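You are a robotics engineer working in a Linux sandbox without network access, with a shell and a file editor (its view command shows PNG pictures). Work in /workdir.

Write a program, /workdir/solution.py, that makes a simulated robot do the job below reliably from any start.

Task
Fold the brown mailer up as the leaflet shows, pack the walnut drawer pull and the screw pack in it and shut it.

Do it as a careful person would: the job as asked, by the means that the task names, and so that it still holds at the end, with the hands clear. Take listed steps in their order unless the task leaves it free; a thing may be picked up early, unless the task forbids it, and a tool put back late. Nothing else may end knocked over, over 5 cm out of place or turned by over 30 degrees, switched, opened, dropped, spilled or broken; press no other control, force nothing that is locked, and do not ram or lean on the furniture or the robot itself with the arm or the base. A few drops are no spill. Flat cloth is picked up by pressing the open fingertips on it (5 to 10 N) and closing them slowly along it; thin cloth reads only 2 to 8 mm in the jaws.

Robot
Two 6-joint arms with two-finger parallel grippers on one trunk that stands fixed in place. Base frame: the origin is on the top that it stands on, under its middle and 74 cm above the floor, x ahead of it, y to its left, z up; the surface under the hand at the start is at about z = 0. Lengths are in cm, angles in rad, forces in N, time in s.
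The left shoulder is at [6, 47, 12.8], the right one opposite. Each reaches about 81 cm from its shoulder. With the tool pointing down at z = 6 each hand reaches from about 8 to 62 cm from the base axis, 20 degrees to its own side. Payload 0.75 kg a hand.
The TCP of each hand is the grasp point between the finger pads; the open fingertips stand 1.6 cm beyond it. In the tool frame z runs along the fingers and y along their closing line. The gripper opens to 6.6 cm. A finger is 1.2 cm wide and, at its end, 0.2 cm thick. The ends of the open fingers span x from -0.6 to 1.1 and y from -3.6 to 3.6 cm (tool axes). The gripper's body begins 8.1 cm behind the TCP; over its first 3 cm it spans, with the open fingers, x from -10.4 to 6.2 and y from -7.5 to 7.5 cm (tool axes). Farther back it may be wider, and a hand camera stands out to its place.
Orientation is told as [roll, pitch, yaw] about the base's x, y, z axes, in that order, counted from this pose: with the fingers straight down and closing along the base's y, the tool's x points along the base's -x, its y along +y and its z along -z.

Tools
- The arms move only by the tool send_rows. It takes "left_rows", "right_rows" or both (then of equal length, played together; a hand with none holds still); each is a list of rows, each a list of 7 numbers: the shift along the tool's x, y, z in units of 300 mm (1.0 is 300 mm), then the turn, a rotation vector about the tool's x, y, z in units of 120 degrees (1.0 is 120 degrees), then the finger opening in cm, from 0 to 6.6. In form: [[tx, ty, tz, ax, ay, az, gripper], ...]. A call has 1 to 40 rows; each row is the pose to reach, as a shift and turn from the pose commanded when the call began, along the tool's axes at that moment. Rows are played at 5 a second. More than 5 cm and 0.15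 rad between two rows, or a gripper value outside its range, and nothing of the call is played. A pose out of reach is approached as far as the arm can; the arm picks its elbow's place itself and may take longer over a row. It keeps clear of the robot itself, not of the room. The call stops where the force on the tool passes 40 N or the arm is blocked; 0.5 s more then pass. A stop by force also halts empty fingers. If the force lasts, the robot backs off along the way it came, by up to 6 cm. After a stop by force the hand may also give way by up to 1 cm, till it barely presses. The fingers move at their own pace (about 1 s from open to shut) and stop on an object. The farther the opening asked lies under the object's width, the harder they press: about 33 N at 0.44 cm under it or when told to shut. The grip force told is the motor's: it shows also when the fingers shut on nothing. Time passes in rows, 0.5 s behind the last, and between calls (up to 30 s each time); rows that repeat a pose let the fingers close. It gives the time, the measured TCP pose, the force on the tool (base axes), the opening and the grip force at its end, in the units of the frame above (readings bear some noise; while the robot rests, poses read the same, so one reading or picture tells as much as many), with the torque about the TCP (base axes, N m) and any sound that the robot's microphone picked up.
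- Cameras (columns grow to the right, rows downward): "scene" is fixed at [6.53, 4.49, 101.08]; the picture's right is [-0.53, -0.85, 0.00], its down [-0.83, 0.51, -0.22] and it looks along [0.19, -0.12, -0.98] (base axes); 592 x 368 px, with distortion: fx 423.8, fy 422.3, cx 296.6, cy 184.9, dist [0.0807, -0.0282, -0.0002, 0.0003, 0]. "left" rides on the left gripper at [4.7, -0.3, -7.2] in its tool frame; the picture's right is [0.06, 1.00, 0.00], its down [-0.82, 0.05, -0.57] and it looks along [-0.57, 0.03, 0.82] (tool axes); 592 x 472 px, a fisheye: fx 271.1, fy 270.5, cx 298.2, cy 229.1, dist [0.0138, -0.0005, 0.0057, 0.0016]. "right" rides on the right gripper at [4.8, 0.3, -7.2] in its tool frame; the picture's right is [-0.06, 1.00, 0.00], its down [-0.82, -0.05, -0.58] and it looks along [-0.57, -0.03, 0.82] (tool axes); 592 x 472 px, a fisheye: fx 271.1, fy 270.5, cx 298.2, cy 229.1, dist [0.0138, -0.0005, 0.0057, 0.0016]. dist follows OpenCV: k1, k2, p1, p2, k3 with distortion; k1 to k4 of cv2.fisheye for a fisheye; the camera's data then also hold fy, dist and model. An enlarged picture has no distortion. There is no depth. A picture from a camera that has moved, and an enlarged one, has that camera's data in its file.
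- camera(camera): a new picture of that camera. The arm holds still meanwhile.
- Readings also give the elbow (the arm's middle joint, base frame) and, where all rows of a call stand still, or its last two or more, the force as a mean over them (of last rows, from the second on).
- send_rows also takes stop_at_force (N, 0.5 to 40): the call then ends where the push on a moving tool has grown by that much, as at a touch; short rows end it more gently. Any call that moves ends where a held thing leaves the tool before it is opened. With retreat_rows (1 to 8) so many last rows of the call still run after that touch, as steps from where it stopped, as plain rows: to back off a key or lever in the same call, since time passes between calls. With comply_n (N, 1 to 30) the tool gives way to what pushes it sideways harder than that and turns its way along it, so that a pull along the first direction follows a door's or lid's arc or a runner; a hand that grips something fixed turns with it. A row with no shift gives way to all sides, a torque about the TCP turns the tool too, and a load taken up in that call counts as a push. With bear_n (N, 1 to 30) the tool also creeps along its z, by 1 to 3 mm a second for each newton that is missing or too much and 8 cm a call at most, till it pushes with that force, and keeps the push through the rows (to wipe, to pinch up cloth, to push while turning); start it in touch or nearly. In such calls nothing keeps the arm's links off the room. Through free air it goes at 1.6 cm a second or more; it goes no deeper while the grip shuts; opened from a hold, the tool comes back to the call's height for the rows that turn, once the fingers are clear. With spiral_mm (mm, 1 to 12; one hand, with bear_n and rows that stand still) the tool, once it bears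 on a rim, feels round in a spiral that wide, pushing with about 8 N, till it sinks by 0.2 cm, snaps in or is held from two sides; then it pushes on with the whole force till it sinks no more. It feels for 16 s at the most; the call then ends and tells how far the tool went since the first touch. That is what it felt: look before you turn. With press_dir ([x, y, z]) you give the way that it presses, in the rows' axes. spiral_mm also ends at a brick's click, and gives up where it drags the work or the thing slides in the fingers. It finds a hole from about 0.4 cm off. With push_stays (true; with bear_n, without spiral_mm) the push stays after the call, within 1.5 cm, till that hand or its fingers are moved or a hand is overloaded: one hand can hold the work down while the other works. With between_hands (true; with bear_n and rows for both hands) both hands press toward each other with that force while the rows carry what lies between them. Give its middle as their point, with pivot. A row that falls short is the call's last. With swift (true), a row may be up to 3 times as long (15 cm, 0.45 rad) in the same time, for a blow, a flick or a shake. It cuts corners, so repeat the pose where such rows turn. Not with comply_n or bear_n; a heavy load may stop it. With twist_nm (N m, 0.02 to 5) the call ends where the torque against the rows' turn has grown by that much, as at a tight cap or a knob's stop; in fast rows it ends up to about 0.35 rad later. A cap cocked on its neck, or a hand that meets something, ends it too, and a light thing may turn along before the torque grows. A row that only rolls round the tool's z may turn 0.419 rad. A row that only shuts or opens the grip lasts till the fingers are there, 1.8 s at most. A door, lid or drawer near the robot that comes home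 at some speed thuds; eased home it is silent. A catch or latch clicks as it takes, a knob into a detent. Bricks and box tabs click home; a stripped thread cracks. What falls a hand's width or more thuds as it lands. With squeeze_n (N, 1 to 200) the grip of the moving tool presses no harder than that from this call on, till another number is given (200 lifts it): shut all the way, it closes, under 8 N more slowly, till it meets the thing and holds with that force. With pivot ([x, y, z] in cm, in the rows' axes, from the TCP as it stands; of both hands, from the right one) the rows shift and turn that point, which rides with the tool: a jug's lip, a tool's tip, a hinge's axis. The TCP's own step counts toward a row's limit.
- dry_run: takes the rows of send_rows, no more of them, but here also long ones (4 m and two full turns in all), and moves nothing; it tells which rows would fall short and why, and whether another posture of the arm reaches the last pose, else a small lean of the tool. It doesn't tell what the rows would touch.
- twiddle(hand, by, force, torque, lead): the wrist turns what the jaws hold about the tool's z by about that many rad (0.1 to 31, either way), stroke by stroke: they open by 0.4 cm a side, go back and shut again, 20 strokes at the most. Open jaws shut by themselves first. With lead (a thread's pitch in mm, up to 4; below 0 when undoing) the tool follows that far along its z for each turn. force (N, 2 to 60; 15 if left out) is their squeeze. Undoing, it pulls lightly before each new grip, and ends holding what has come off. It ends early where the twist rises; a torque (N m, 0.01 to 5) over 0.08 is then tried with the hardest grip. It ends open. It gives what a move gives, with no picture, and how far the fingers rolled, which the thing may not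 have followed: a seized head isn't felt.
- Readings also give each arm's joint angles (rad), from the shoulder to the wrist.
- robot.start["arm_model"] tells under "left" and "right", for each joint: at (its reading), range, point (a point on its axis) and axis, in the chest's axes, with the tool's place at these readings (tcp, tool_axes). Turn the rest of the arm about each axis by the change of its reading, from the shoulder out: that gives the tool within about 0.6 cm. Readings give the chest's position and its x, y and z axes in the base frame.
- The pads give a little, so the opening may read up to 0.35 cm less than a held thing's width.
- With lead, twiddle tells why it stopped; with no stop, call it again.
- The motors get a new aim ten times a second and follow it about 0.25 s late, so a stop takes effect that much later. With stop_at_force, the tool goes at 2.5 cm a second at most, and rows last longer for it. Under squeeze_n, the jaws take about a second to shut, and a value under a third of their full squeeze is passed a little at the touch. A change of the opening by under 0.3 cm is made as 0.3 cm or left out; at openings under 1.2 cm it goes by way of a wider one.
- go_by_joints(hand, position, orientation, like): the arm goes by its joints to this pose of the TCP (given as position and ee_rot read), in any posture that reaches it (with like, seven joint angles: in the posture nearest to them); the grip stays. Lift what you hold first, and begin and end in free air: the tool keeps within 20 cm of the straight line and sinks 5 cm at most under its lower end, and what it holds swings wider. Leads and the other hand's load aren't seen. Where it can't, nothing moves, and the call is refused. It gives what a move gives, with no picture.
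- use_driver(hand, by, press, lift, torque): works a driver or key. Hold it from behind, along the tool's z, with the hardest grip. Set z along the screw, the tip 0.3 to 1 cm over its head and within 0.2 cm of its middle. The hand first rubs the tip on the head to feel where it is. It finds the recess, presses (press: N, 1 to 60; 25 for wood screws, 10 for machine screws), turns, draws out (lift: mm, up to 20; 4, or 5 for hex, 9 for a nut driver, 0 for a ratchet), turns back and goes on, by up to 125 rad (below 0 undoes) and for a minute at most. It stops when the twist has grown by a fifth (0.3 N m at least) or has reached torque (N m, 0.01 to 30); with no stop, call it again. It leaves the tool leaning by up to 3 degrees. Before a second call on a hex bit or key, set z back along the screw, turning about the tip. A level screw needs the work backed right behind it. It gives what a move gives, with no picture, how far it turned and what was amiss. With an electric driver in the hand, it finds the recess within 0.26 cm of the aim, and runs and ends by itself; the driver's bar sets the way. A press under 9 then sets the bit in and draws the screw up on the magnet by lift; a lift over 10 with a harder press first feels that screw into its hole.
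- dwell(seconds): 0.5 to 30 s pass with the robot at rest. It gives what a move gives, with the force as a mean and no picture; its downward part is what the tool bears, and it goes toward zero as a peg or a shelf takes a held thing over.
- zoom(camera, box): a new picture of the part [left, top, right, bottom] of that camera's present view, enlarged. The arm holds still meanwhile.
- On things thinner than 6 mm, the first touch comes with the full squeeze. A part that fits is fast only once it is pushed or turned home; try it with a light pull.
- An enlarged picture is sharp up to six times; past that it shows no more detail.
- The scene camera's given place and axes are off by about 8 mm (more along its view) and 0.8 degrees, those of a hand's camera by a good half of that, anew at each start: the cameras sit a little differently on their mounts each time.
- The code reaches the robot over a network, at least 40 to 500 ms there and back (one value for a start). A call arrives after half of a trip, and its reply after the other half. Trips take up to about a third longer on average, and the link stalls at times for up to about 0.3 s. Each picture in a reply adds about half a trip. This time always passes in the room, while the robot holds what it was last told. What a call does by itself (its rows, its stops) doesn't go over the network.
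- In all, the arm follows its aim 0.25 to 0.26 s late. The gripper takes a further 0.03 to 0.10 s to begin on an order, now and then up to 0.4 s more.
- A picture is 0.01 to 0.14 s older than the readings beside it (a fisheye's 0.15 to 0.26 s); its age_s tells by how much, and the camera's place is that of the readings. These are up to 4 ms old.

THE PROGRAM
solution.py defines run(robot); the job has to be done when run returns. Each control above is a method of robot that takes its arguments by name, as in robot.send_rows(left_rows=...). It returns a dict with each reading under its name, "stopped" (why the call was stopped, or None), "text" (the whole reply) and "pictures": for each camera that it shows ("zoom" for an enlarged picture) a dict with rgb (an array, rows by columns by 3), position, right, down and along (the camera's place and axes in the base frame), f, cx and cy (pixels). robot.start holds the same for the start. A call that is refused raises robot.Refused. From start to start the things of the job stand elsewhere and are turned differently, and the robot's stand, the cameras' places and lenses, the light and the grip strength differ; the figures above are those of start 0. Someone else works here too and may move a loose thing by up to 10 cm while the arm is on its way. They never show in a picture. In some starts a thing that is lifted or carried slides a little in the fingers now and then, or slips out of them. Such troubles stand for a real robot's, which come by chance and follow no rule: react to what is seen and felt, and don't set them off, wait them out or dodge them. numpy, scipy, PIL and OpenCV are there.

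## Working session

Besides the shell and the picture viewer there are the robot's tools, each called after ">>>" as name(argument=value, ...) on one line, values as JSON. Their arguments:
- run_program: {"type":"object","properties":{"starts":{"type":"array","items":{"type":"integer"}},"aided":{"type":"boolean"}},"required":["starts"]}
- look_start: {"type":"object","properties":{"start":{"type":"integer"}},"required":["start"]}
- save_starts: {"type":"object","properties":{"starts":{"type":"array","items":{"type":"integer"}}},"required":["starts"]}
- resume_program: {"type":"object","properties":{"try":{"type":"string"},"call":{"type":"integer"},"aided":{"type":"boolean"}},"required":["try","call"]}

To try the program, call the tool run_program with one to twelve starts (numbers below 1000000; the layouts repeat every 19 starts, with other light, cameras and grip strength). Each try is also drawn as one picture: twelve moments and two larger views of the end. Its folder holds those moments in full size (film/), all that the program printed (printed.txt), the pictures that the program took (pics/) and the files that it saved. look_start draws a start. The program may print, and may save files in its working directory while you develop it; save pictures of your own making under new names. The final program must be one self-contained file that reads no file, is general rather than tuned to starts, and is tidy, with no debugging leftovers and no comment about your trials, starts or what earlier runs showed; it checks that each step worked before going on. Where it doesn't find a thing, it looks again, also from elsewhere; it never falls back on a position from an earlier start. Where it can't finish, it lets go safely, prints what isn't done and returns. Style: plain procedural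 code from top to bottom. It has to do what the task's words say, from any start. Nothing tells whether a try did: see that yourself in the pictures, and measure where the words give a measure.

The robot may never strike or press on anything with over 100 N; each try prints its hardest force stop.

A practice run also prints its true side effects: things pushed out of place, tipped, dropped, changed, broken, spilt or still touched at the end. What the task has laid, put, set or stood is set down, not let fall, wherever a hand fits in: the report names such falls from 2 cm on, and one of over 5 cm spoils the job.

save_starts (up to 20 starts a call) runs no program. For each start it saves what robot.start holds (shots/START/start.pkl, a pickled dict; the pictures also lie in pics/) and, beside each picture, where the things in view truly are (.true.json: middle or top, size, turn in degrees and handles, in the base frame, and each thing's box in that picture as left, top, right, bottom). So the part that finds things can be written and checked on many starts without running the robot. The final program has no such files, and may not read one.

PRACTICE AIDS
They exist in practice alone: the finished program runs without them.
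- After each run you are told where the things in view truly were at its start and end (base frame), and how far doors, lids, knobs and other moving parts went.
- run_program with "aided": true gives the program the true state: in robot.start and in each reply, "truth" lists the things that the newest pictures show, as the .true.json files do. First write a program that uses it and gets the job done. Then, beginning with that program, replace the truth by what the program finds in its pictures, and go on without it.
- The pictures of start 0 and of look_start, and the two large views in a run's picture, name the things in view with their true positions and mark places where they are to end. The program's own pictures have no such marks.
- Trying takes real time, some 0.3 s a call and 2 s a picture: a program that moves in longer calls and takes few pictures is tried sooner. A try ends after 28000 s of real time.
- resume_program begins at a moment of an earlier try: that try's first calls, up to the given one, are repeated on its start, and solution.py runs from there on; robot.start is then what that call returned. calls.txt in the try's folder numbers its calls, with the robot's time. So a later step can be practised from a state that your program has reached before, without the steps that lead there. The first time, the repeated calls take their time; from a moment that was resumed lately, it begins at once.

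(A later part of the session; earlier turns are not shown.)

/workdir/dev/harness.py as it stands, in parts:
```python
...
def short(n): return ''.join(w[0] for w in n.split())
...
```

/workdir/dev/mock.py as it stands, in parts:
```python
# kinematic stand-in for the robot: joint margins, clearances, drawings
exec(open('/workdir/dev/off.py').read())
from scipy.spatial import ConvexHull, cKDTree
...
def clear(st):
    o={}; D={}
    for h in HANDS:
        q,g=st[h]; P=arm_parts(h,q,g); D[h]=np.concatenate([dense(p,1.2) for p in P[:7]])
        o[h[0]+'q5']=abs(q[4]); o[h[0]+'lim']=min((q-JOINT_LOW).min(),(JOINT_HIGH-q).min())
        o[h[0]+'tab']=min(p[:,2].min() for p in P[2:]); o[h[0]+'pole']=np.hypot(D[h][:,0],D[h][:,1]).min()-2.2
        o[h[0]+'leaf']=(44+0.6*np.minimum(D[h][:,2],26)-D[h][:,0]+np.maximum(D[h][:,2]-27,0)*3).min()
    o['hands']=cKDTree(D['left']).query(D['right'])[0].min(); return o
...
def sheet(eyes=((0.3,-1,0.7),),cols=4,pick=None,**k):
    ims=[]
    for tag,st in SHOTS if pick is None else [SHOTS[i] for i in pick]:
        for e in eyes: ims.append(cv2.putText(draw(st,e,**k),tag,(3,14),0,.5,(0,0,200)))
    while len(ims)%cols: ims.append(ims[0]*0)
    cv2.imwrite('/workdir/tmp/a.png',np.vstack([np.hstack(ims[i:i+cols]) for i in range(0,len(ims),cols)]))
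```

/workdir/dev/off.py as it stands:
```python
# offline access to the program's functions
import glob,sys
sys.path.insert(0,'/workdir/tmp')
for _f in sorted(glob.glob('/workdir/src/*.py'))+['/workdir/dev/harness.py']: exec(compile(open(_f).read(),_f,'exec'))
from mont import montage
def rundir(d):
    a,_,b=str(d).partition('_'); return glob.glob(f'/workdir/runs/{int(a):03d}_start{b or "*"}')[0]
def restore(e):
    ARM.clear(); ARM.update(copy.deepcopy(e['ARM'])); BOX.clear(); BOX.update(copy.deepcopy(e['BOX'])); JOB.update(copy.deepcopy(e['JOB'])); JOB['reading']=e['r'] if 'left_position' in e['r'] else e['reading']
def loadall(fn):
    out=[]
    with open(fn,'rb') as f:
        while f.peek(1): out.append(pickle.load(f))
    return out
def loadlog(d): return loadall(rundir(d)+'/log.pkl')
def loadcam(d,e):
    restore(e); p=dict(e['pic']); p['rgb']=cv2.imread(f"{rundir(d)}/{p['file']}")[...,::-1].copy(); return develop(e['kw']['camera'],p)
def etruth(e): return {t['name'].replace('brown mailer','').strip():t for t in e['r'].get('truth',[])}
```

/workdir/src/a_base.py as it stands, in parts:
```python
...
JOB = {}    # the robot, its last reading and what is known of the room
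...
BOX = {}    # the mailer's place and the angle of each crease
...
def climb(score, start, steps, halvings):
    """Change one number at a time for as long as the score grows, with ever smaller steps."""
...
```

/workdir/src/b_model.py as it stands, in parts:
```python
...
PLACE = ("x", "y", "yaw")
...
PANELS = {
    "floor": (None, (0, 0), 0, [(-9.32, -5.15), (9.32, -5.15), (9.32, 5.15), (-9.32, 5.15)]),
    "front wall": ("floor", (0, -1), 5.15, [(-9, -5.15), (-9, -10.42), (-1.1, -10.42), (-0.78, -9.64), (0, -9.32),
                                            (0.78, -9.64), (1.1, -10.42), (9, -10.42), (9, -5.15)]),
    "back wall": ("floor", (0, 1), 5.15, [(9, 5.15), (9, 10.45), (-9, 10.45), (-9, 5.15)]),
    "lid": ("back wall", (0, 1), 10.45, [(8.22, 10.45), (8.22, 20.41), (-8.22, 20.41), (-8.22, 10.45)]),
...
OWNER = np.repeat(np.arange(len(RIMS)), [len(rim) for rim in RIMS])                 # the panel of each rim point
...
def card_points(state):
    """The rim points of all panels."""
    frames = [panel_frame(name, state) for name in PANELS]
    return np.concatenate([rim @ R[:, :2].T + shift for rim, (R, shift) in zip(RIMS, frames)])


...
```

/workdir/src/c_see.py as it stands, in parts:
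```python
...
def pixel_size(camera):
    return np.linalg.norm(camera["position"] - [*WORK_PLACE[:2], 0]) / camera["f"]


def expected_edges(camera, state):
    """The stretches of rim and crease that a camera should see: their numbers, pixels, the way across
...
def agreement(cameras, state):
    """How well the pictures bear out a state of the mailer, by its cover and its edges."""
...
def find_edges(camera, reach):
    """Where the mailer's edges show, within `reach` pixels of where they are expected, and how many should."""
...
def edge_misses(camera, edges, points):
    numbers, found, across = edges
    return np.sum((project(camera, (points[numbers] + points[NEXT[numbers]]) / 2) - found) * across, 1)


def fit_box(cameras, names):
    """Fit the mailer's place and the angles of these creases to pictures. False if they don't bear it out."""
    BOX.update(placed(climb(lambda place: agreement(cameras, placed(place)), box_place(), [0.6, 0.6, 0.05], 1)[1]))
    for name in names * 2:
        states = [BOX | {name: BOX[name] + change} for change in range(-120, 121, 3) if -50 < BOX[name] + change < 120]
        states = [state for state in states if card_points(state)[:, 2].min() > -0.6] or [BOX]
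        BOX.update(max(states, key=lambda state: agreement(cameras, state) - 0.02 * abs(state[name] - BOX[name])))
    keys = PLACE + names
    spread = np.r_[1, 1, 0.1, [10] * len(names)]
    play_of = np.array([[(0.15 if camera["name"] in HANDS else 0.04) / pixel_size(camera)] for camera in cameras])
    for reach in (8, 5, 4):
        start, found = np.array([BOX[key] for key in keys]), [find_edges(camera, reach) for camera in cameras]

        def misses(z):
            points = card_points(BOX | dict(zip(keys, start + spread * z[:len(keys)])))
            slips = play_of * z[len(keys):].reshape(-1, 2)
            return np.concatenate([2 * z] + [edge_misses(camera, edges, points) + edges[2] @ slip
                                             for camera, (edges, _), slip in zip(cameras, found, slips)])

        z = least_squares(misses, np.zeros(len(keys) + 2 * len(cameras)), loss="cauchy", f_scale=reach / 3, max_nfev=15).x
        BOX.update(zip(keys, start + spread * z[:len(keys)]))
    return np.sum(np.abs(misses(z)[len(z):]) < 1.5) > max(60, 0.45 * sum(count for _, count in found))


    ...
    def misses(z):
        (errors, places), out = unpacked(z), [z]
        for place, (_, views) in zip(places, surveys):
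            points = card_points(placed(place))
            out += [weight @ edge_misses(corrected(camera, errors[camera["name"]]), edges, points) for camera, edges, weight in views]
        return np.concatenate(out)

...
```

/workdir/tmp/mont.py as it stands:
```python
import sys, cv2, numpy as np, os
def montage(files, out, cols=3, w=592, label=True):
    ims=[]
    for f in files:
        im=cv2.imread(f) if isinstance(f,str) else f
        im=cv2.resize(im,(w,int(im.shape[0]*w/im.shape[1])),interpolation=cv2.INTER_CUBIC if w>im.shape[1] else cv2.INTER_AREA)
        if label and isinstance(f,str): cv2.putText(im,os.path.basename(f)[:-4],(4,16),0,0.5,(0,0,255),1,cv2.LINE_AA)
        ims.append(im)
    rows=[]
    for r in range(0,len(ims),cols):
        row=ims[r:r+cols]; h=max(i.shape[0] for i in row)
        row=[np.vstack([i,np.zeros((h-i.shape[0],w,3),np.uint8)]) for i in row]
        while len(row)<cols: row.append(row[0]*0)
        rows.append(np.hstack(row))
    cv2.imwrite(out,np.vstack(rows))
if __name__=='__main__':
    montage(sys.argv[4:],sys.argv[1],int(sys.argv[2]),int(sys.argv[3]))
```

```bash
cd /workdir && N=60 ./see 46 30; N=40 ./see 46 32; N=30 ./see 46 20
```

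```text
== runs/046_start30
[23 26s] survey [  31.7   -0.8 -116.1] shift [ 0.59 -0.01 -0.  ] views 13
[23 26s] MARK 1 ind the mailer:  | 31.1,-0.8,-116 | l[0 0 0] r[0 0 0]
[24 26s] spot pack scene None [42.6, -31.2, 1.1] 95.0 0
[27 34s] spot pack right [ 44.4 -31.2 -88.1] [42.6, -31.2, 1.1] 95.0 0
[44 74s] MARK 2 he goods aside:  | 31.1,-0.8,-116 | l[ 0 -2 -1] r[1 1 0]
[81 126s] survey [ 17.9   0.  -90.3] shift [ 0.63  0.01 -0.  ] views 13
[81 126s] MARK 3 r to its place:  | 17.3,0.0,-90 | l[1 0 0] r[0 0 0]
[97 159s] see raise_front_wall d[-1 -1  0] rfe=3/1
[111 185s] see raise_front_wall d[-1 -1  0] rfe=13/10
[126 224s] see fold_front_wall d[ 0 -1  0] fw=44/42 rfe=3/2
[146 274s] see fold_front_wall d[-1 -1  0] fw=87/88 rfe=-16/-16
[146 274s] MARK 4 the front wall: fw=88 lfe=-16 rfe=-16 | 17.4,0.3,-91 | l[-2  0  0] r[-1  2 -1]
[159 299s] see raise_back_wall d[0 0 0] rlw=13/12
[167 331s] see fold_back_wall d[-2 -1  0] bw=46/44 rlw=14/14?
[183 378s] see fold_back_wall d[-1  0  0] bw=89/87 rbe=-11/-11 rlw=13/14
[183 378s] MARK 5  the back wall: bw=87 fw=88 lbe=-11 lfe=-16 rbe=-11 rlw=14 | 17.3,1.1,-91 | l[-1  0  0] r[0 1 0]
[185 378s] see fold_ears d[-1  0  0] rfe=-16/-16? rbe=-11/-11
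[194 405s] see fold_ears d[-1  0  0] rfe=88/89 fw=84/84
[203 430s] see fold_ears d[-1 -1  0] rbe=89/90? bw=85/84
[210 440s] see fold_ears d[-1  0  0] lfe=-16/-16? lbe=-12/-11
[219 470s] see fold_ears d[-1  0  0] lfe=90/91 fw=85/85
[228 494s] see fold_ears d[-1  2  0] lbe=90/90? bw=84/82
[228 494s] MARK 6 ld in the ears: bw=82 fw=85 lfe=91 rbe=90 rfe=89 rlw=14 | 17.4,1.1,-91 | l[ 1  0 -1]g6.37 r[2 0 0]
[233 500s] see raise_side d[-1  0  0] fw=84/85?
[245 541s] FIT FAILED ('right outer wall',)
[249 541s] FIT FAILED ('right outer wall',)
[254 547s] FIT FAILED ('right outer wall',)
[259 553s] see fold_side d[ 2  1 -1] row=50/49
  ! 265 stopped in row 2 (right hand): the force on the tool passed its limit at 40 N (the readings are from after the stop)
  ! 266 stopped in row 5 (right hand): the force on the tool passed its limit at 42 N (the readings are from after the stop)
  ! 267 stopped in row 5 (right hand): the force on the tool passed its limit at 40 N (the readings are from after the stop)
  ! 274 stopped in row 2 (right hand): the force on the tool passed its limit at 43 N (the readings are from after the stop)
[277 590s] FIT FAILED ('right outer wall', 'right inner wall', 'right wall top')
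[281 590s] see fold_side d[-4  1  0] BAD row=53/52 riw=-26/1? rwt=75/64?
[285 604s] leg < move < _move < roll_over Trouble('the right arm cannot follow its path')
[285 604s] MARK fail: bw=83 fw=86 lbe=90 lfe=91 rbe=90 rfe=89 row=52 | 17.7,4.4,-93 | l[-1  0  0] r[-6  0 -2]g6.42
== runs/046_start32
[23 32s] survey [15.3 -2.2 77.9] shift [-0.44 -0.04 -0.  ] views 13
[23 32s] MARK 1 ind the mailer:  | 15.7,-2.2,79 | l[0 0 0] r[ 0  1 -1]
[24 32s] spot pack scene None [11.0, 22.1, 1.1] 71.0 0
[47 92s] MARK 2 he goods aside:  | 15.7,-2.2,79 | l[1 0 0] r[ 0  1 -1]
[108 219s] survey [ 18.1   0.3 -92.4] shift [-0.31 -0.08 -0.  ] views 13
[108 219s] MARK 3 r to its place:  | 18.4,0.4,-91 | l[ 0  0 -1] r[-1  0  0]
[124 256s] see raise_front_wall d[-1  0 -2] rfe=11/10
[139 301s] see fold_front_wall d[ 0 -1 -1] fw=47/46 rfe=3/3
[159 357s] see fold_front_wall d[-1  0 -1] fw=88/88 rfe=-15/-15
[159 357s] MARK 4 the front wall: fw=88 lfe=-16 rfe=-15 | 18.3,0.7,-92 | l[-2  1 -1] r[-1  0  0]
[172 386s] see raise_back_wall d[-1  0 -2] rlw=10/8
[180 420s] see fold_back_wall d[-1  0 -1] bw=45/44 rlw=12/12?
[196 472s] see fold_back_wall d[ 0  0 -1] bw=87/86 rbe=-8/-8 rlw=5/11 BAD
[196 472s] MARK 5  the back wall: bw=86 fw=88 lbe=-8 lfe=-16 rbe=-8 rfe=-15 rlw=11 | 17.7,1.4,-93 | l[-2  0  0] r[ 1  0 -1]
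[198 472s] see fold_ears d[ 0  0 -1] rfe=-15/-15 rbe=-8/-8
[207 506s] see fold_ears d[ 0  0 -1] rfe=89/90 fw=84/84
[216 532s] see fold_ears d[ 0  0 -1] rbe=90/91 bw=82/81
[223 544s] see fold_ears d[ 0 -1 -1] lfe=-16/-16 lbe=-8/-8
[232 575s] see fold_ears d[ 0  0 -1] lfe=88/89 fw=82/82
[241 603s] see fold_ears d[ 0  0 -1] lbe=91/92 bw=80/80
[241 603s] MARK 6 ld in the ears: bw=80 fw=82 lbe=92 lfe=89 rbe=91 rfe=90 rlw=11 | 17.9,1.3,-93 | l[ 0 -1  1]g6.40 r[ 1 -1  0]
[246 611s] see raise_side d[ 0  0 -1] fw=82/82?
[258 656s] see fold_side d[ 2  3 -1] BAD row=50/49
  ! 269 heard: click
[273 687s] see fold_side d[ 0  1 -1] row=89/90 riw=94/100 rwt=83/79
[273 687s] MARK 7 ight side wall: bw=88 fw=88 lbe=92 lfe=89 rfe=89 riw=100 row=90 rwt=79 | 17.5,1.5,-92 | l[-1  0 -1] r[-1  0 -3]
[278 696s] see raise_side d[ 0  0 -1] fw=89/88?
[290 743s] see fold_side d[-1 -3 -1] low=50/48
  ! 296 stopped in row 2 (left hand): the force on the tool passed its limit at 40 N (the readings are from after the stop)
  ! 297 stopped in row 5 (left hand): the force on the tool passed its limit at 43 N (the readings are from after the stop)
  ! 298 stopped in row 5 (left hand): the force on the tool passed its limit at 40 N (the readings are from after the stop)
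[308 784s] see fold_side d[-2  1 -2] low=55/52 liw=13/2 lwt=46/59?
[312 794s] leg < move < _move < roll_over Trouble('the left arm cannot follow its path')
[312 794s] MARK fail: bw=89 fw=89 lbe=87 lfe=88 low=52 rbe=89 rfe=89 riw=101 rlw=11 row=90 rwt=78 | 17.9,-0.7,-91 | l[-1 -1 -3] r[ 1  1 -1]
== runs/046_start20
[45 76s] MARK 2 he goods aside:  | 25.0,-3.6,-59 | l[-4 -3 -2] r[0 0 0]
[81 129s] survey [ 18.3   0.2 -90.1] shift [ 0.09 -0.24 -0.  ] views 13
[81 129s] MARK 3 r to its place:  | 18.2,0.4,-90 | l[0 0 0] r[ 0 -1  0]
[98 164s] see raise_front_wall d[ 0 -1  0] rfe=12/10
[113 205s] see fold_front_wall d[ 0 -1  0] fw=41/41 rfe=4/3
[133 257s] see fold_front_wall d[-1  0  0] fw=89/90 rfe=-22/-22
[133 257s] MARK 4 the front wall: fw=90 lfe=-22 rfe=-22 | 18.2,0.6,-91 | l[-2  2 -1] r[ 2  1 -1]g6.41
[146 284s] see raise_back_wall d[ 0 -1  0] rlw=11/10
[154 316s] see fold_back_wall d[0 0 0] bw=47/44 rlw=11/13?
[170 364s] see fold_back_wall d[-1 -1  0] bw=88/86 rbe=-10/-10 rlw=13/13
[170 364s] MARK 5  the back wall: bw=86 fw=90 lbe=-10 lfe=-22 rbe=-10 rfe=-22 rlw=13 | 18.1,1.4,-91 | l[0 0 0] r[-1  2  2]
[172 364s] see fold_ears d[-1 -1  0] rfe=-22/-22 rbe=-10/-10
[181 396s] see fold_ears d[ 1 -1  0] rfe=91/91 fw=84/85
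[190 421s] see fold_ears d[ 0 -1  0] rbe=93/91 bw=83/82
[197 432s] see fold_ears d[ 0 -1  0] lfe=-22/-22 lbe=-10/-10
[206 464s] see fold_ears d[-1 -1  0] lfe=93/92 fw=83/83
[215 489s] see fold_ears d[-1  0  0] lbe=93/93 bw=83/82
[215 489s] MARK 6 ld in the ears: bw=82 fw=83 lbe=93 lfe=92 rbe=91 rfe=91 rlw=12 | 18.2,1.3,-91 | l[ 2 -1  0] r[ 0 -1  0]
[220 497s] see raise_side d[ 0 -1  0] fw=83/83?
[232 539s] FIT FAILED ('right outer wall',)
[236 539s] FIT FAILED ('right outer wall',)
[241 546s] FIT FAILED ('right outer wall',)
[246 552s] see fold_side d[3 0 0] row=50/48
  ! 256 heard: click
[260 583s] FIT FAILED ('right outer wall', 'right inner wall', 'right wall top')
[264 583s] FIT FAILED ('right outer wall', 'right inner wall', 'right wall top')
[269 594s] FIT FAILED ('right outer wall', 'right inner wall', 'right wall top')
[274 602s] FIT FAILED ('right outer wall', 'right inner wall', 'right wall top')
[274 602s] inspect < _inspect Trouble('the mailer is not to be made out')
[274 602s] MARK fail: bw=88 fw=89 lbe=93 lfe=92 rfe=89 riw=97 rwt=82 | 17.8,1.7,-90 | l[-2  2 -1] r[-1 -1 -1]g6.34
```

```bash
cd /workdir && F=trace N=400 W=200 ./see 46 30 | awk '/\[233 /,/\[285 /' | grep -v "FIT\|withdraw" | head -50; F=trace N=400 W=200 ./see 46 32 | awk '/\[246 /,/\[312 /' | grep -v "FIT\|withdraw" | head -70
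```

```text
[233 500s] see raise_side d[-1  0  0] fw=84/85?
[236 514s] raise_side: fw=88 | 17.2,1.2,-91 | l[ 0  0 -1]g0.23 r[ 1 -1 -1]
[237 520s] raise_side: row=3 | 17.2,1.3,-90 t5 | l[ 0  0 -1] r[ 0 -1  0]
[238 524s] pin: riw=2 row=6 rwt=3 | 17.2,1.3,-90 | l[0 0 0] r[-1 -1  0]
[240 534s] raise_side: row=49 | 17.2,1.3,-90 | l[-1  0  0] r[ 0 -1 -1]
[259 553s] see fold_side d[ 2  1 -1] row=50/49
[260 562s] roll_over: row=87 | 17.3,1.4,-90 | l[-1  0  0] r[1 0 1]
[261 563s] roll_over: riw=12 row=90 rwt=14 | 17.3,1.4,-90 | l[-1  0  0] r[0 1 1]
[262 564s] roll_over: rwt=37 | 17.3,1.4,-90 | l[-1  0  0] r[-1  0  3]
[263 566s] roll_over: rbe=92 rfe=98 rwt=56 | 17.3,1.4,-90 | l[-1  0  0] r[-4  0  6]
[264 567s] roll_over: rbe=100 rfe=130 riw=10 | 17.3,1.4,-90 | l[-1  0  0] r[-4  0 16]
  ! 265 stopped in row 2 (right hand): the force on the tool passed its limit at 40 N (the readings are from after the stop)
[265 568s] roll_over: rbe=98 rfe=122 rwt=61 | 17.3,1.4,-90 | l[0 0 0] r[0 0 0]
  ! 266 stopped in row 5 (right hand): the force on the tool passed its limit at 42 N (the readings are from after the stop)
[266 570s] roll_over: rfe=120 rwt=68 | 17.3,1.5,-90 | l[0 0 0] r[0 0 0]
  ! 267 stopped in row 5 (right hand): the force on the tool passed its limit at 40 N (the readings are from after the stop)
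[267 572s] roll_over: riw=8 rwt=74 | 17.3,1.5,-90 | l[0 0 0] r[0 0 0]g1.98
[268 573s] roll_over: riw=1 rwt=78 | 17.4,2.3,-90 | l[0 1 0] r[-10   3  24]
[269 575s] roll_over: rfe=96 rwt=81 | 17.5,2.5,-91 | l[0 1 0] r[-11   3  25]
[270 578s] roll_over: rfe=115 | 17.5,2.5,-91 | l[0 1 0] r[-13   4  24]
[271 580s] roll_over: rbe=94 rfe=89 rwt=86 | 17.5,2.5,-91 | l[0 1 0] r[-10   4  24]
[272 582s] roll_over: fw=87 rbe=99 rfe=105 | 17.5,2.5,-91 | l[0 1 0] r[-12   4  24]
[273 584s] roll_over: rbe=92 rfe=89 row=88 rwt=90 | 17.5,2.5,-91 | l[0 1 0] r[-9  4 24]
  ! 274 stopped in row 2 (right hand): the force on the tool passed its limit at 43 N (the readings are from after the stop)
[274 585s] roll_over: rbe=94 rfe=96 row=91 rwt=64 | 17.6,3.1,-91 | l[0 0 0] r[0 0 0]g1.98
[281 590s] see fold_side d[-4  1  0] BAD row=53/52 riw=-26/1? rwt=75/64?
[282 601s] unpin:  | 17.7,4.4,-93 | l[-1  1 -2] r[-6  0 -2]g6.42
[283 604s] pin:  | 17.7,4.4,-93 | l[-1  0  0] r[-6  0 -2]g6.42
[285 604s] see pin d[-2 -1  0]
[246 611s] see raise_side d[ 0  0 -1] fw=82/82?
[249 626s] raise_side: fw=88 | 17.7,1.3,-93 | l[ 0  1 -1]g0.25 r[ 0 -1 -1]
[250 633s] raise_side: row=4 rwt=2 | 17.5,1.4,-92 t3 | l[0 0 0] r[0 0 0]
[251 638s] pin: riw=2 row=6 | 17.6,1.5,-92 | l[-1  1 -1] r[0 0 1]
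[253 648s] raise_side: row=49 | 17.6,1.5,-92 | l[-2  1 -1] r[0 1 0]
[258 656s] see fold_side d[ 2  3 -1] BAD row=50/49
[259 664s] roll_over: row=86 rwt=3 | 17.6,1.6,-92 | l[-2  1 -2] r[ 1  0 -2]
[260 666s] roll_over: riw=10 row=90 rwt=12 | 17.6,1.6,-92 | l[-2  1 -2] r[ 1  1 -1]
[261 667s] roll_over: riw=13 rwt=35 | 17.6,1.6,-92 | l[-2  1 -2] r[0 1 2]
[262 669s] roll_over: row=89 rwt=60 | 17.6,1.6,-92 | l[-2  1 -2] r[-2  1  3]
[263 670s] roll_over: rbe=94 riw=15 rwt=74 | 17.6,1.6,-92 | l[-2  0 -2] r[-3  1  4]g3.40
[264 672s] roll_over: rbe=96 riw=40 row=90 rwt=78 | 17.6,1.6,-92 | l[-2  1 -2] r[-2  1  4]
  ! 265 stopped in row 1 (right hand): the held thing left the tool
[266 675s] roll_over: rfe=92 riw=63 | 17.6,1.6,-92 | l[-2  1 -1] r[-2  1  3]
[267 676s] roll_over: rbe=89 rfe=90 riw=81 row=88 | 17.6,1.6,-92 | l[-2  1 -1] r[-1  1  0]
[268 678s] roll_over: riw=112 rwt=55 | 17.6,1.6,-92 | l[-2  1 -1] r[-4  1  1]g1.51
  ! 269 heard: click
[269 680s] roll_over: riw=100 row=90 rwt=80 | 17.5,1.5,-92 | l[-1  0 -1] r[0 0 0]g0.99
[270 683s] roll_over:  | 17.5,1.5,-92 | l[-1  0 -1] r[ 0  0 -3]
[273 687s] see fold_side d[ 0  1 -1] row=89/90 riw=94/100 rwt=83/79
[273 687s] MARK 7 ight side wall: bw=88 fw=88 lbe=92 lfe=89 rfe=89 riw=100 row=90 rwt=79 | 17.5,1.5,-92 | l[-1  0 -1] r[-1  0 -3]
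[274 693s] unpin:  | 17.5,1.5,-92 | l[ 0 -1 -2] r[ 0  0 -3]
[278 696s] see raise_side d[ 0  0 -1] fw=89/88?
[281 712s] raise_side:  | 17.6,1.5,-92 | l[ 0 -1  0] r[ 1  0 -4]g0.25
[282 719s] raise_side: low=4 lwt=2 | 17.9,1.4,-93 t1 | l[ 0 -1  0] r[ 0  1 -4]
[283 724s] pin: liw=2 low=6 | 17.9,1.3,-93 | l[1 0 1] r[2 0 0]
[285 734s] raise_side: low=48 | 17.9,1.3,-93 | l[0 1 0] r[2 0 0]
[290 743s] see fold_side d[-1 -3 -1] low=50/48
[291 751s] roll_over: low=87 lwt=3 | 17.9,1.3,-93 | l[-1  0 -1] r[ 2  0 -1]
[292 753s] roll_over: liw=12 low=90 lwt=14 | 17.9,1.3,-93 | l[-1  1  0] r[ 2  0 -1]
[293 754s] roll_over: lwt=36 | 17.9,1.3,-93 | l[1 1 3] r[ 2  0 -1]
[294 756s] roll_over: lwt=55 | 17.9,1.3,-93 | l[3 1 5] r[ 2  0 -1]
[295 757s] roll_over: lbe=112 lfe=112 lwt=57 | 17.9,1.3,-93 | l[ 3  1 15] r[ 2  0 -1]
  ! 296 stopped in row 2 (left hand): the force on the tool passed its limit at 40 N (the readings are from after the stop)
[296 758s] roll_over: liw=9 lwt=60 | 17.9,1.3,-93 | l[0 0 0] r[0 0 0]
  ! 297 stopped in row 5 (left hand): the force on the tool passed its limit at 43 N (the readings are from after the stop)
[297 760s] roll_over: lwt=68 | 17.9,1.1,-93 | l[0 0 0]g2.67 r[0 0 0]
  ! 298 stopped in row 5 (left hand): the force on the tool passed its limit at 40 N (the readings are from after the stop)
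[298 762s] roll_over: lbe=110 lfe=110 liw=8 lwt=74 | 18.0,0.9,-93 | l[0 0 0]g1.93 r[0 0 0]
[299 764s] roll_over: lbe=99 lfe=98 liw=1 lwt=98 | 18.0,0.4,-93 | l[11  5 22] r[0 0 0]
[300 766s] roll_over:  | 18.0,0.4,-93 | l[11  5 23] r[0 0 0]
[301 769s] roll_over: lbe=97 lfe=97 | 18.0,0.4,-93 | l[11  5 22] r[0 0 0]
[302 772s] roll_over: lbe=95 lfe=95 | 18.0,0.3,-93 | l[11  5 23] r[0 0 0]
[303 774s] roll_over:  | 18.0,0.3,-93 | l[11  6 22] r[0 0 0]
[304 777s] roll_over: lbe=92 lfe=92 | 18.0,0.3,-93 | l[11  6 23] r[0 0 0]
[305 780s] roll_over: lbe=87 lfe=88 low=52 lwt=59 | 17.9,-0.7,-91 | l[-1  2 -2] r[-1  0  0]
[308 784s] see fold_side d[-2  1 -2] low=55/52 liw=13/2 lwt=46/59?
[309 791s] unpin:  | 17.9,-0.7,-91 | l[-1 -1 -2] r[ 1  0 -2]
[310 794s] pin:  | 17.9,-0.7,-91 | l[-1 -1 -3] r[ 1  1 -1]
[312 794s] see pin d[ 0  2 -2]
```

```bash
cd /workdir && cat > dev/fits.py <<'EOF'
exec(open('/workdir/dev/off.py').read())
_L={}
def fit_inputs(d,f):
    if d not in _L: _L.clear(); _L[d]={e['pic']['file']:e for e in loadlog(d) if 'pic' in e}
    cams=[loadcam(d,_L[d][fn]) for fn in f['files']]; BOX.update(f['before']); return cams
def fits(d): return loadall(rundir(d)+'/fits.pkl')
def overlay(cams,reach=4,w=520):
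    ims=[]
    for c in cams:
        im=c['rgb'][...,::-1].copy(); s=2; im=cv2.resize(im,None,fx=s,fy=s)
        nums,px,ac,ln,outer=expected_edges(c,BOX); e,cnt=find_edges(c,reach); m=edge_misses(c,e,card_points(BOX)); ok=set(e[0][np.abs(m)<1.5])
        for n,p,o in zip(nums,px,outer): cv2.circle(im,tuple(int(round(s*x+.5)) for x in p),3 if o else 2,(0,255,0) if n in ok else (255,0,0) if n in e[0] else (0,0,255),-1)
        ims.append(cv2.resize(im,(w,int(w*im.shape[0]/im.shape[1])),interpolation=cv2.INTER_AREA))
    h=max(i.shape[0] for i in ims); return np.hstack([np.pad(i,((0,h-i.shape[0]),(0,0),(0,0))) for i in ims])
def stack(rows,fn='/workdir/tmp/a.png'):
    W=max(r.shape[1] for r in rows); cv2.imwrite(fn,np.vstack([np.pad(r,((0,0),(0,W-r.shape[1]),(0,0))) for r in rows]))
EOF
cat > tmp/t.py <<'EOF'
exec(open('/workdir/dev/fits.py').read())
rows=[]
for d,n in (('46_20',232),('46_20',260)):
    f=[f for f in fits(d) if f['n']==n][0]; cams=fit_inputs(d,f); print(fit_box(cams,f['names']),[BOX[k] for k in f['names']],[ (c['rgb'].shape,pixel_size(c)) for c in cams]); rows.append(overlay(cams,w=640))
stack(rows)
EOF
python3 tmp/t.py
```

```text
False [np.float64(49.485238657441286)] [((373, 592, 3), np.float64(0.08561292689126518)), ((592, 592, 3), np.float64(0.09082170660890897))]
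False [np.float64(88.09836035925704), np.float64(93.92940333240475), np.float64(80.49109014151561)] [((373, 592, 3), np.float64(0.08248826962847308)), ((592, 592, 3), np.float64(0.07569114363451394))]
```

View /workdir/tmp/a.png

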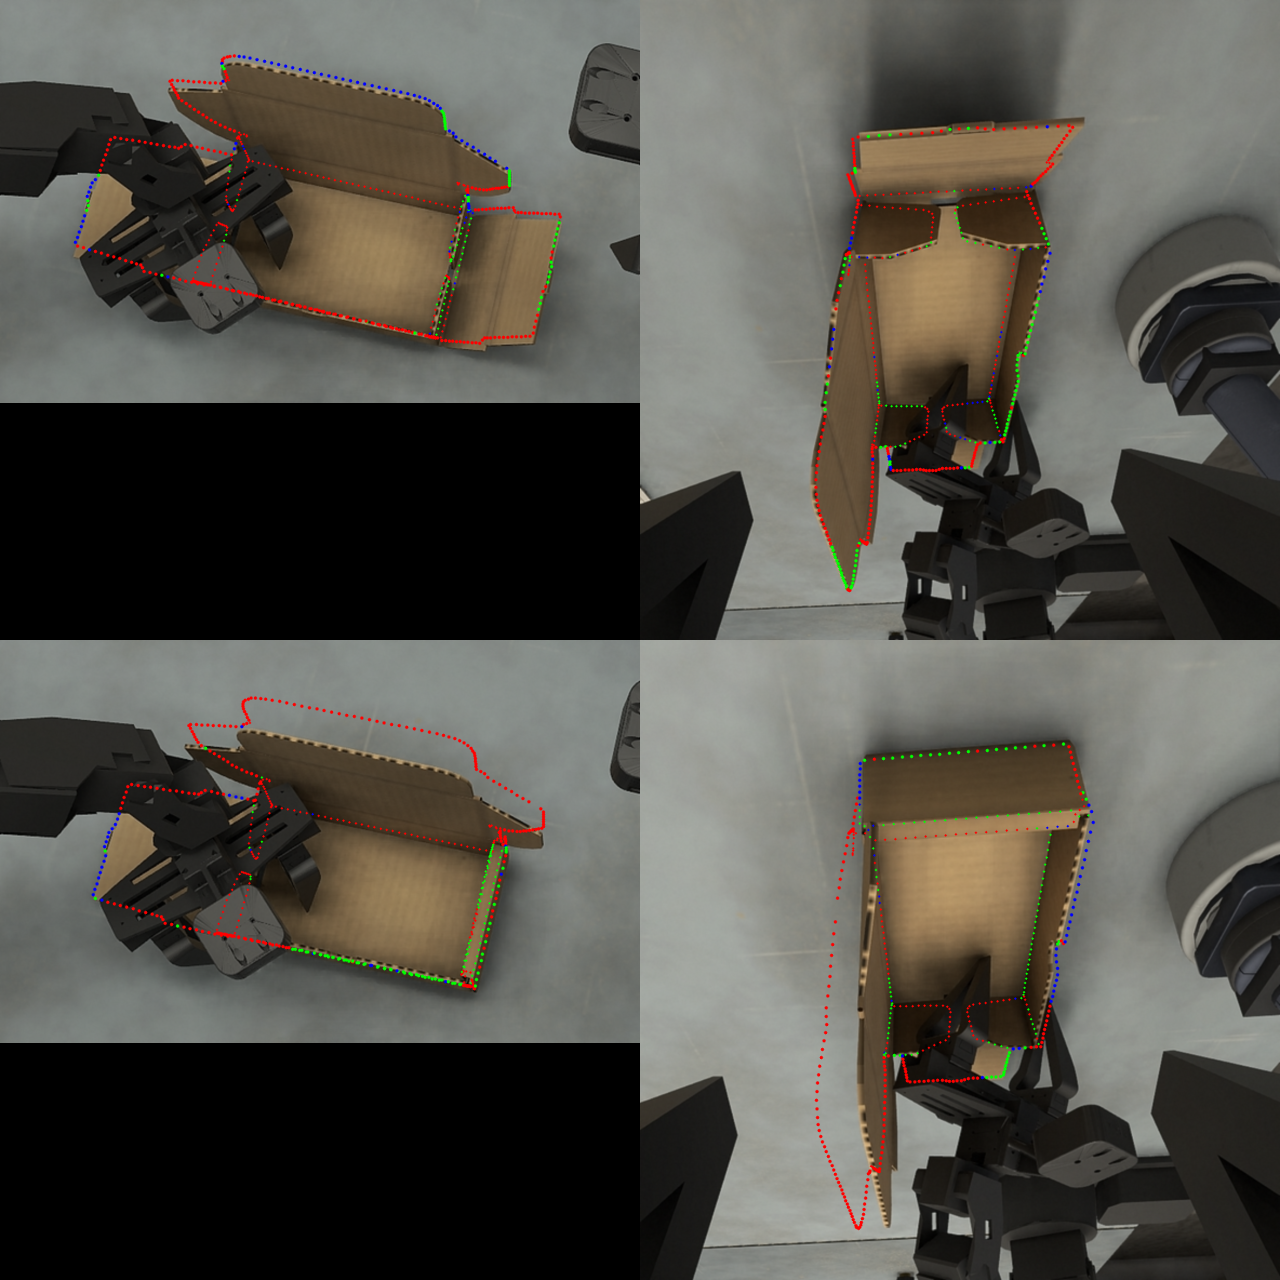

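```bash
cd /workdir && cp -r src bak/src_0410 && python3 - <<'EOF'
import re
p='src/c_see.py'; s=open(p).read()
old=s[s.index('def fit_box'):s.index('    play_of = np.array([[(0.15')]
new='''def fit_box(cameras, names):
    """Fit the mailer to pictures. The named creases may have any angle, the others have changed little.
    False if the pictures don't bear the result out."""
    steps = {"x": 0.6, "y": 0.6, "yaw": 0.05} | {wall: 3 for wall in ("back wall", "front wall") if BOX[wall] > 25}
    start = [BOX[key] for key in steps]
    BOX.update(zip(steps, climb(lambda x: agreement(cameras, BOX | dict(zip(steps, x))), start, [*steps.values()], 1)[1]))
    for name in names * 2:
        states = [BOX | {name: BOX[name] + change} for change in range(-120, 121, 3) if -50 < BOX[name] + change < 120]
        states = [state for state in states if card_points(state)[:, 2].min() > -0.6] or [BOX]
        BOX.update(max(states, key=lambda state: agreement(cameras, state) - 0.02 * abs(state[name] - BOX[name])))
    heights = card_points(BOX)[:, 2]
    keys = PLACE + tuple(name for k, name in enumerate(PANELS) if name in names or heights[OWNER == k].max() > 2)
    spread = np.r_[1, 1, 0.1, [10 if name in names else SPREAD for name in keys[3:]]]
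'''
s=s.replace(old,new).replace("    return np.sum(np.abs(misses(z)[len(z):]) < 1.5) > max(60, 0.45 * sum(count for _, count in found))","    JOB['q']=np.sum(np.abs(misses(z)[len(z):]) < 1.5),sum(count for _, count in found)\n    return np.sum(np.abs(misses(z)[len(z):]) < 1.5) > max(60, 0.45 * sum(count for _, count in found))")
open(p,'w').write(s)
EOF
cat > tmp/f.py <<'EOF'
exec(open('/workdir/dev/fits.py').read())
SPREAD=float(os.environ.get('S',4))
first=int(os.environ.get('N',0))
for d in sys.argv[1:]:
    prev=None
    for f in fits(d):
        if f['n']<first: continue
        cams=fit_inputs(d,f)
        if prev:   # carry own results on where the program changed nothing
            for k in PANELS:
                if f['before'][k]==prev[0][k]: BOX[k]=prev[1][k]
        t=time.time(); ok=fit_box(cams,f['names']); t=time.time()-t; prev=(f['after'],dict(BOX)); T=f['fresh']
        e=lambda B:(np.round(((np.array([B[k] for k in PLACE])-[T[k] for k in PLACE]-f['shift']))*[10,10,57.3]).astype(int) if 'x' in T else '')
        print(d,f['n'],[short(n) for n in f['names']],e(f['after']),e(BOX),f"{JOB['q'][0]/JOB['q'][1]:.2f} {t:.1f}s",*[f"{short(n)}={BOX[n]:.0f}/{T[n]:.0f}" for n in PANELS if n in T and abs(BOX[n]-T[n])>3.5])
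EOF
(N=130 python3 tmp/f.py 46_20 > tmp/o1.txt &  N=150 python3 tmp/f.py 46_32 > tmp/o2.txt; wait); cat tmp/o1.txt tmp/o2.txt
```

```text
46_20 133 ['fw', 'rfe'] [-1  0  0] [-1  0  0] 1.00 2.0s lfe=-1/-22
46_20 137 [] [-1 -1  0] [-1 -1  0] 0.95 0.4s lfe=-1/-22
46_20 146 ['rlw'] [ 0 -1  0] [ 0 -1  0] 0.96 1.3s lfe=-1/-22
46_20 154 ['bw', 'rlw'] [0 0 0] [ 0 -1  0] 0.83 3.5s lfe=-4/-22
46_20 158 [] [-1 -1  0] [ 0 -1  0] 0.79 2.0s tf=4/0 lfe=-1/-22
46_20 170 ['bw', 'rbe', 'rlw'] [-1 -1  0] [-1 -1  0] 0.77 4.3s lfe=-0/-22
46_20 172 ['rfe', 'rbe'] [-1 -1  0] [-1 -1  0] 0.78 3.1s lfe=-0/-22
46_20 181 ['rfe', 'fw'] [ 1 -1  0] [ 0 -1  0] 0.79 3.1s lfe=0/-22
46_20 190 ['rbe', 'bw'] [ 0 -1  0] [ 0 -1  0] 0.83 3.0s lfe=0/-22
46_20 195 [] [ 0 -1  0] [ 0 -1  0] 0.88 0.6s lfe=0/-22
46_20 197 ['lfe', 'lbe'] [ 0 -1  0] [ 0 -1  0] 0.90 4.7s
46_20 206 ['lfe', 'fw'] [-1 -1  0] [-1 -1  0] 0.84 3.1s
46_20 215 ['lbe', 'bw'] [-1  0  0] [-1  0  0] 0.86 2.8s
46_20 220 ['fw'] [ 0 -1  0] [-1 -1  0] 0.86 3.5s
46_20 232 ['row'] [ 6  1 -1] [1 0 0] 0.68 4.4s
46_20 236 ['row'] [ 5  1 -1] [ 1 -1  0] 0.70 2.8s lfe=101/92
46_20 241 ['row'] [8 7 0] [-2  0  0] 0.69 3.2s lfe=100/92
46_20 246 ['row'] [3 0 0] [1 0 0] 0.63 2.7s lfe=99/92
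46_20 260 ['row', 'riw', 'rwt'] [2 1 0] [0 0 0] 0.70 5.1s lfe=100/92 lbe=97/93
46_20 264 ['row', 'riw', 'rwt'] [2 1 0] [-1  0  0] 0.58 4.6s lfe=103/92 lbe=97/93
46_20 269 ['row', 'riw', 'rwt'] [-4 12  0] [0 1 0] 0.73 4.0s lfe=102/92 lbe=89/93 rwt=78/82
46_20 274 ['row', 'riw', 'rwt'] [2 4 0] [1 1 0] 0.61 3.7s riw=91/97
46_32 159 ['fw', 'rfe'] [-1  0 -1] [-1  0 -1] 1.05 1.8s
46_32 163 [] [-1  0 -1] [-1  0 -1] 1.01 0.4s
46_32 172 ['rlw'] [-1  0 -2] [-1  0 -2] 1.02 1.2s
46_32 180 ['bw', 'rlw'] [-1  0 -1] [-1  0 -1] 0.89 3.5s
46_32 184 [] [ 0  1 -1] [-1  1 -1] 0.88 2.0s
46_32 196 ['bw', 'rbe', 'rlw'] [ 0  0 -1] [ 0  0 -1] 0.97 4.2s lbe=-3/-8
46_32 198 ['rfe', 'rbe'] [ 0  0 -1] [ 0  0 -1] 0.98 3.3s
46_32 207 ['rfe', 'fw'] [ 0  0 -1] [-1  0 -1] 0.96 2.9s
46_32 216 ['rbe', 'bw'] [ 0  0 -1] [ 0  0 -1] 0.94 3.3s
46_32 221 [] [ 0 -1 -1] [ 0 -1 -1] 1.03 1.1s
46_32 223 ['lfe', 'lbe'] [ 0 -1 -1] [ 0 -1 -1] 1.03 4.1s
46_32 232 ['lfe', 'fw'] [ 0  0 -1] [ 0  0 -1] 1.03 2.7s
46_32 241 ['lbe', 'bw'] [ 0  0 -1] [ 0  0 -1] 0.97 3.1s
46_32 246 ['fw'] [ 0  0 -1] [ 0  0 -1] 0.96 3.0s
46_32 258 ['row'] [ 2  3 -1] [-1  1 -1] 0.88 4.4s
46_32 273 ['row', 'riw', 'rwt'] [ 0  1 -1] [-1  1 -1] 0.90 4.6s lfe=84/89 riw=97/100
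46_32 278 ['fw'] [ 0  0 -1] [ 0  0 -1] 0.91 2.8s riw=97/100
46_32 290 ['low'] [-1 -3 -1] [ 0 -1 -1] 0.94 2.6s
46_32 308 ['low', 'liw', 'lwt'] [-2  1 -2] [-1  0 -2] 0.88 5.9s liw=10/2 riw=97/101
46_32 312 [] [ 0  2 -2] [-1  0 -2] 0.99 0.9s liw=9/2 rwt=74/78
```

```bash
cd /workdir && sed -i 's/else SPREAD for/else 3 for/; /JOB\[.q.\]=np.sum/d' src/c_see.py && for r in 45 46; do F=trace N=900 W=120 ./see $r | grep "==\|slide_blank\|MARK 2" ; done; N=8 W=260 ./see 46 27
```

```text
== runs/045_start3
[54 82s] MARK 2 he goods aside:  | 23.6,1.2,66 | l[ 1  0 -1] r[-2  2 -1]
[59 94s] slide_blank:  | 24.7,-3.0,43 | l[0 1 0] r[ 1  0 -2]
[65 107s] slide_blank:  | 24.7,-3.9,22 | l[ 0 -1  0] r[ 0  0 -2]
[71 120s] slide_blank:  | 24.2,-4.0,2 | l[ 1 -1 -1] r[ 0 -1 -1]
[77 134s] slide_blank:  | 23.7,-4.2,-11 | l[0 1 0] r[2 1 0]
[83 148s] slide_blank:  | 21.1,-3.1,-34 | l[-1 -1  0] r[1 1 0]
[89 162s] slide_blank:  | 20.6,-1.7,-54 | l[ 1 -1  1] r[-1  0  0]
[95 175s] slide_blank:  | 19.6,-0.2,-75 | l[ 0 -1 -1] r[0 0 0]
[101 188s] slide_blank:  | 18.8,0.3,-83 | l[0 1 0] r[0 1 2]
[107 199s] slide_blank:  | 18.4,0.3,-87 | l[1 0 0] r[0 0 0]
[113 211s] slide_blank:  | 18.2,0.4,-89 | l[ 0 -1 -2] r[ 1  0 -2]
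== runs/045_start7
[44 72s] MARK 2 he goods aside:  | 22.4,2.1,-79 | l[-2 -3 -1] r[ 1 -1 -1]
[49 84s] slide_blank:  | 18.5,0.2,-84 | l[0 1 0] r[ 0  1 -1]
[55 95s] slide_blank:  | 17.7,0.1,-88 | l[ 0  1 -1] r[ 0  1 -1]
== runs/046_start20
[45 76s] MARK 2 he goods aside:  | 25.0,-3.6,-59 | l[-4 -3 -2] r[0 0 0]
[50 89s] slide_blank:  | 20.6,0.4,-94 | l[1 1 0] r[2 1 2]
[56 102s] slide_blank:  | 18.2,0.4,-90 | l[0 0 0] r[0 2 2]
== runs/046_start24
[46 74s] MARK 2 he goods aside:  | 18.2,7.7,-105 | l[-1  1  3] r[ 1  0 -1]
[51 86s] slide_blank:  | 17.3,-0.1,-83 | l[ 0  2 -1] r[-1  0  0]
[57 99s] slide_blank:  | 17.2,0.6,-94 | l[ 0  0 -1] r[ 1  1 -1]
[63 111s] slide_blank:  | 17.4,-0.4,-86 | l[-1  1  0] r[ 0 -1  0]
[69 123s] slide_blank:  | 17.2,0.5,-94 | l[0 0 0] r[0 1 0]
[75 135s] slide_blank:  | 17.2,-0.5,-86 | l[-1  0  0] r[ 0 -1  0]
[81 147s] slide_blank:  | 17.1,0.5,-94 | l[0 0 0] r[ 0  0 -1]
[87 159s] slide_blank:  | 17.2,-0.5,-86 | l[ 0  1 -1] r[ 0  0 -1]
[93 171s] slide_blank:  | 17.1,0.6,-94 | l[-1  0  0] r[ 1  1 -2]
[99 184s] slide_blank:  | 17.4,-0.6,-85 | l[-1  1 -2] r[-1  0 -2]
[105 196s] slide_blank:  | 17.4,0.7,-95 | l[0 0 0] r[ 0  1 -2]
[111 208s] slide_blank:  | 17.3,-0.6,-86 | l[0 0 0] r[-1  0  0]
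[117 220s] slide_blank:  | 17.3,0.5,-93 | l[-1 -1  0] r[ 0  1 -1]
[123 232s] slide_blank:  | 17.3,-0.5,-85 | l[ 0  1 -1] r[ 0  0 -1]
[129 244s] slide_blank:  | 17.0,0.5,-93 | l[0 0 1] r[-1  1 -1]
[135 256s] slide_blank:  | 17.1,-0.6,-84 | l[0 0 0] r[-1 -1 -2]
[141 268s] slide_blank:  | 17.0,0.6,-95 | l[ 0 -2  0] r[ 0  1 -1]
== runs/046_start27
== runs/046_start30
[44 74s] MARK 2 he goods aside:  | 31.1,-0.8,-116 | l[ 0 -2 -1] r[1 1 0]
[50 89s] slide_blank:  | 18.9,0.6,-89 | l[-1  1 -2] r[0 2 1]
[56 101s] slide_blank:  | 17.3,0.0,-90 | l[-1  1  0] r[0 1 0]
== runs/046_start32
[47 92s] MARK 2 he goods aside:  | 15.7,-2.2,79 | l[1 0 0] r[ 0  1 -1]
[53 109s] slide_blank:  | 22.8,-1.6,50 | l[-1  1  0] r[ 0  0 -1]
[59 125s] slide_blank:  | 22.6,-2.7,19 | l[0 0 0] r[ 1 -1 -1]
[65 141s] slide_blank:  | 21.4,-2.9,-7 | l[0 0 0] r[ 1 -1 -2]
[71 157s] slide_blank:  | 20.1,-2.7,-34 | l[0 0 0] r[ 0  0 -1]
[77 172s] slide_blank:  | 17.2,-0.2,-83 | l[ 0  1 -1] r[ 0  0 -1]
[83 187s] slide_blank:  | 18.4,0.4,-91 | l[0 0 0] r[ 0 -1 -1]
== runs/046_start36
[44 63s] MARK 2 he goods aside:  | 14.0,-0.8,-98 | l[-1  0  4] r[1 0 0]
[49 74s] slide_blank:  | 17.1,0.5,-89 t9 | l[0 0 0] r[0 0 0]
[77 102s] slide_blank: row=-0 | 24.5,5.3,2 t180 | l[0 0 0] r[0 0 0]
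[89 116s] slide_blank:  | 23.8,4.3,2 t180 | l[0 0 0] r[0 0 0]
[101 129s] slide_blank:  | 22.2,2.5,1 t180 | l[0 0 0] r[0 0 0]
[113 142s] slide_blank:  | 21.5,1.6,1 t180 | l[0 0 0] r[0 0 0]
[125 156s] slide_blank:  | 20.3,0.3,1 t180 | l[0 0 0] r[0 0 0]
[137 168s] slide_blank:  | 19.1,-0.9,0 t180 | l[0 0 0] r[0 0 0]
[149 181s] slide_blank:  | 17.7,-2.2,0 t180 | l[0 0 0] r[0 0 0]
[161 195s] slide_blank:  | 16.2,-3.3,0 t180 | l[0 0 0] r[0 0 0]
[173 210s] slide_blank:  | 14.9,-4.1,0 t180 | l[0 0 0] r[0 0 0]
[185 224s] slide_blank:  | 14.1,-4.5,-1 t180 | l[0 0 0] r[0 0 0]
[197 240s] slide_blank:  | 12.9,-4.3,0 t180 | l[0 0 0] r[0 0 0]
[209 255s] slide_blank:  | 13.1,-4.9,-2 t180 | l[0 0 0] r[0 0 0]
[221 270s] slide_blank:  | 12.2,-4.5,-2 t180 | l[0 0 0] r[0 0 0]
[233 285s] slide_blank:  | 12.6,-5.0,-2 t180 | l[0 0 0] r[0 0 0]
[245 300s] slide_blank:  | 12.7,-4.6,-2 t180 | l[0 0 0] r[0 0 0]
== runs/046_start27
  ! 40 right hand out of reach, approached as far as the arm can: row 1 (row 1: the arm would meet the robot's body; short by 0.4 cm and 0.017 rad)
  ! 43 right hand out of reach, approached as far as the arm can: row 3 (row 3: the arm would meet the robot's body; short by 0.7 cm and 0.0 rad)
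  ! 47 right hand out of reach, approached as far as the arm can: row 3 (row 3: the arm would meet the robot's body; short by 0.3 cm and 0.0 rad)
  ! 48 right hand out of reach, approached as far as the arm can: row 1 (row 1: the arm would meet the robot's body; short by 0.4 cm and 0.017 rad)
  ! 51 right hand out of reach, approached as far as the arm can: row 3 (row 3: the arm would meet the robot's body; short by 1.2 cm and 0.017 rad)
  ! 52 right hand out of reach, approached as far as the arm can: row 1 (row 1: the arm would meet the robot's body; short by 0.4 cm and 0.017 rad)
[52 78s] take Trouble('the screw pack cannot be picked up')
[52 78s] MARK fail:  | 26.9,-0.2,-51 | l[0 0 0] r[0 0 0]g1.25
```

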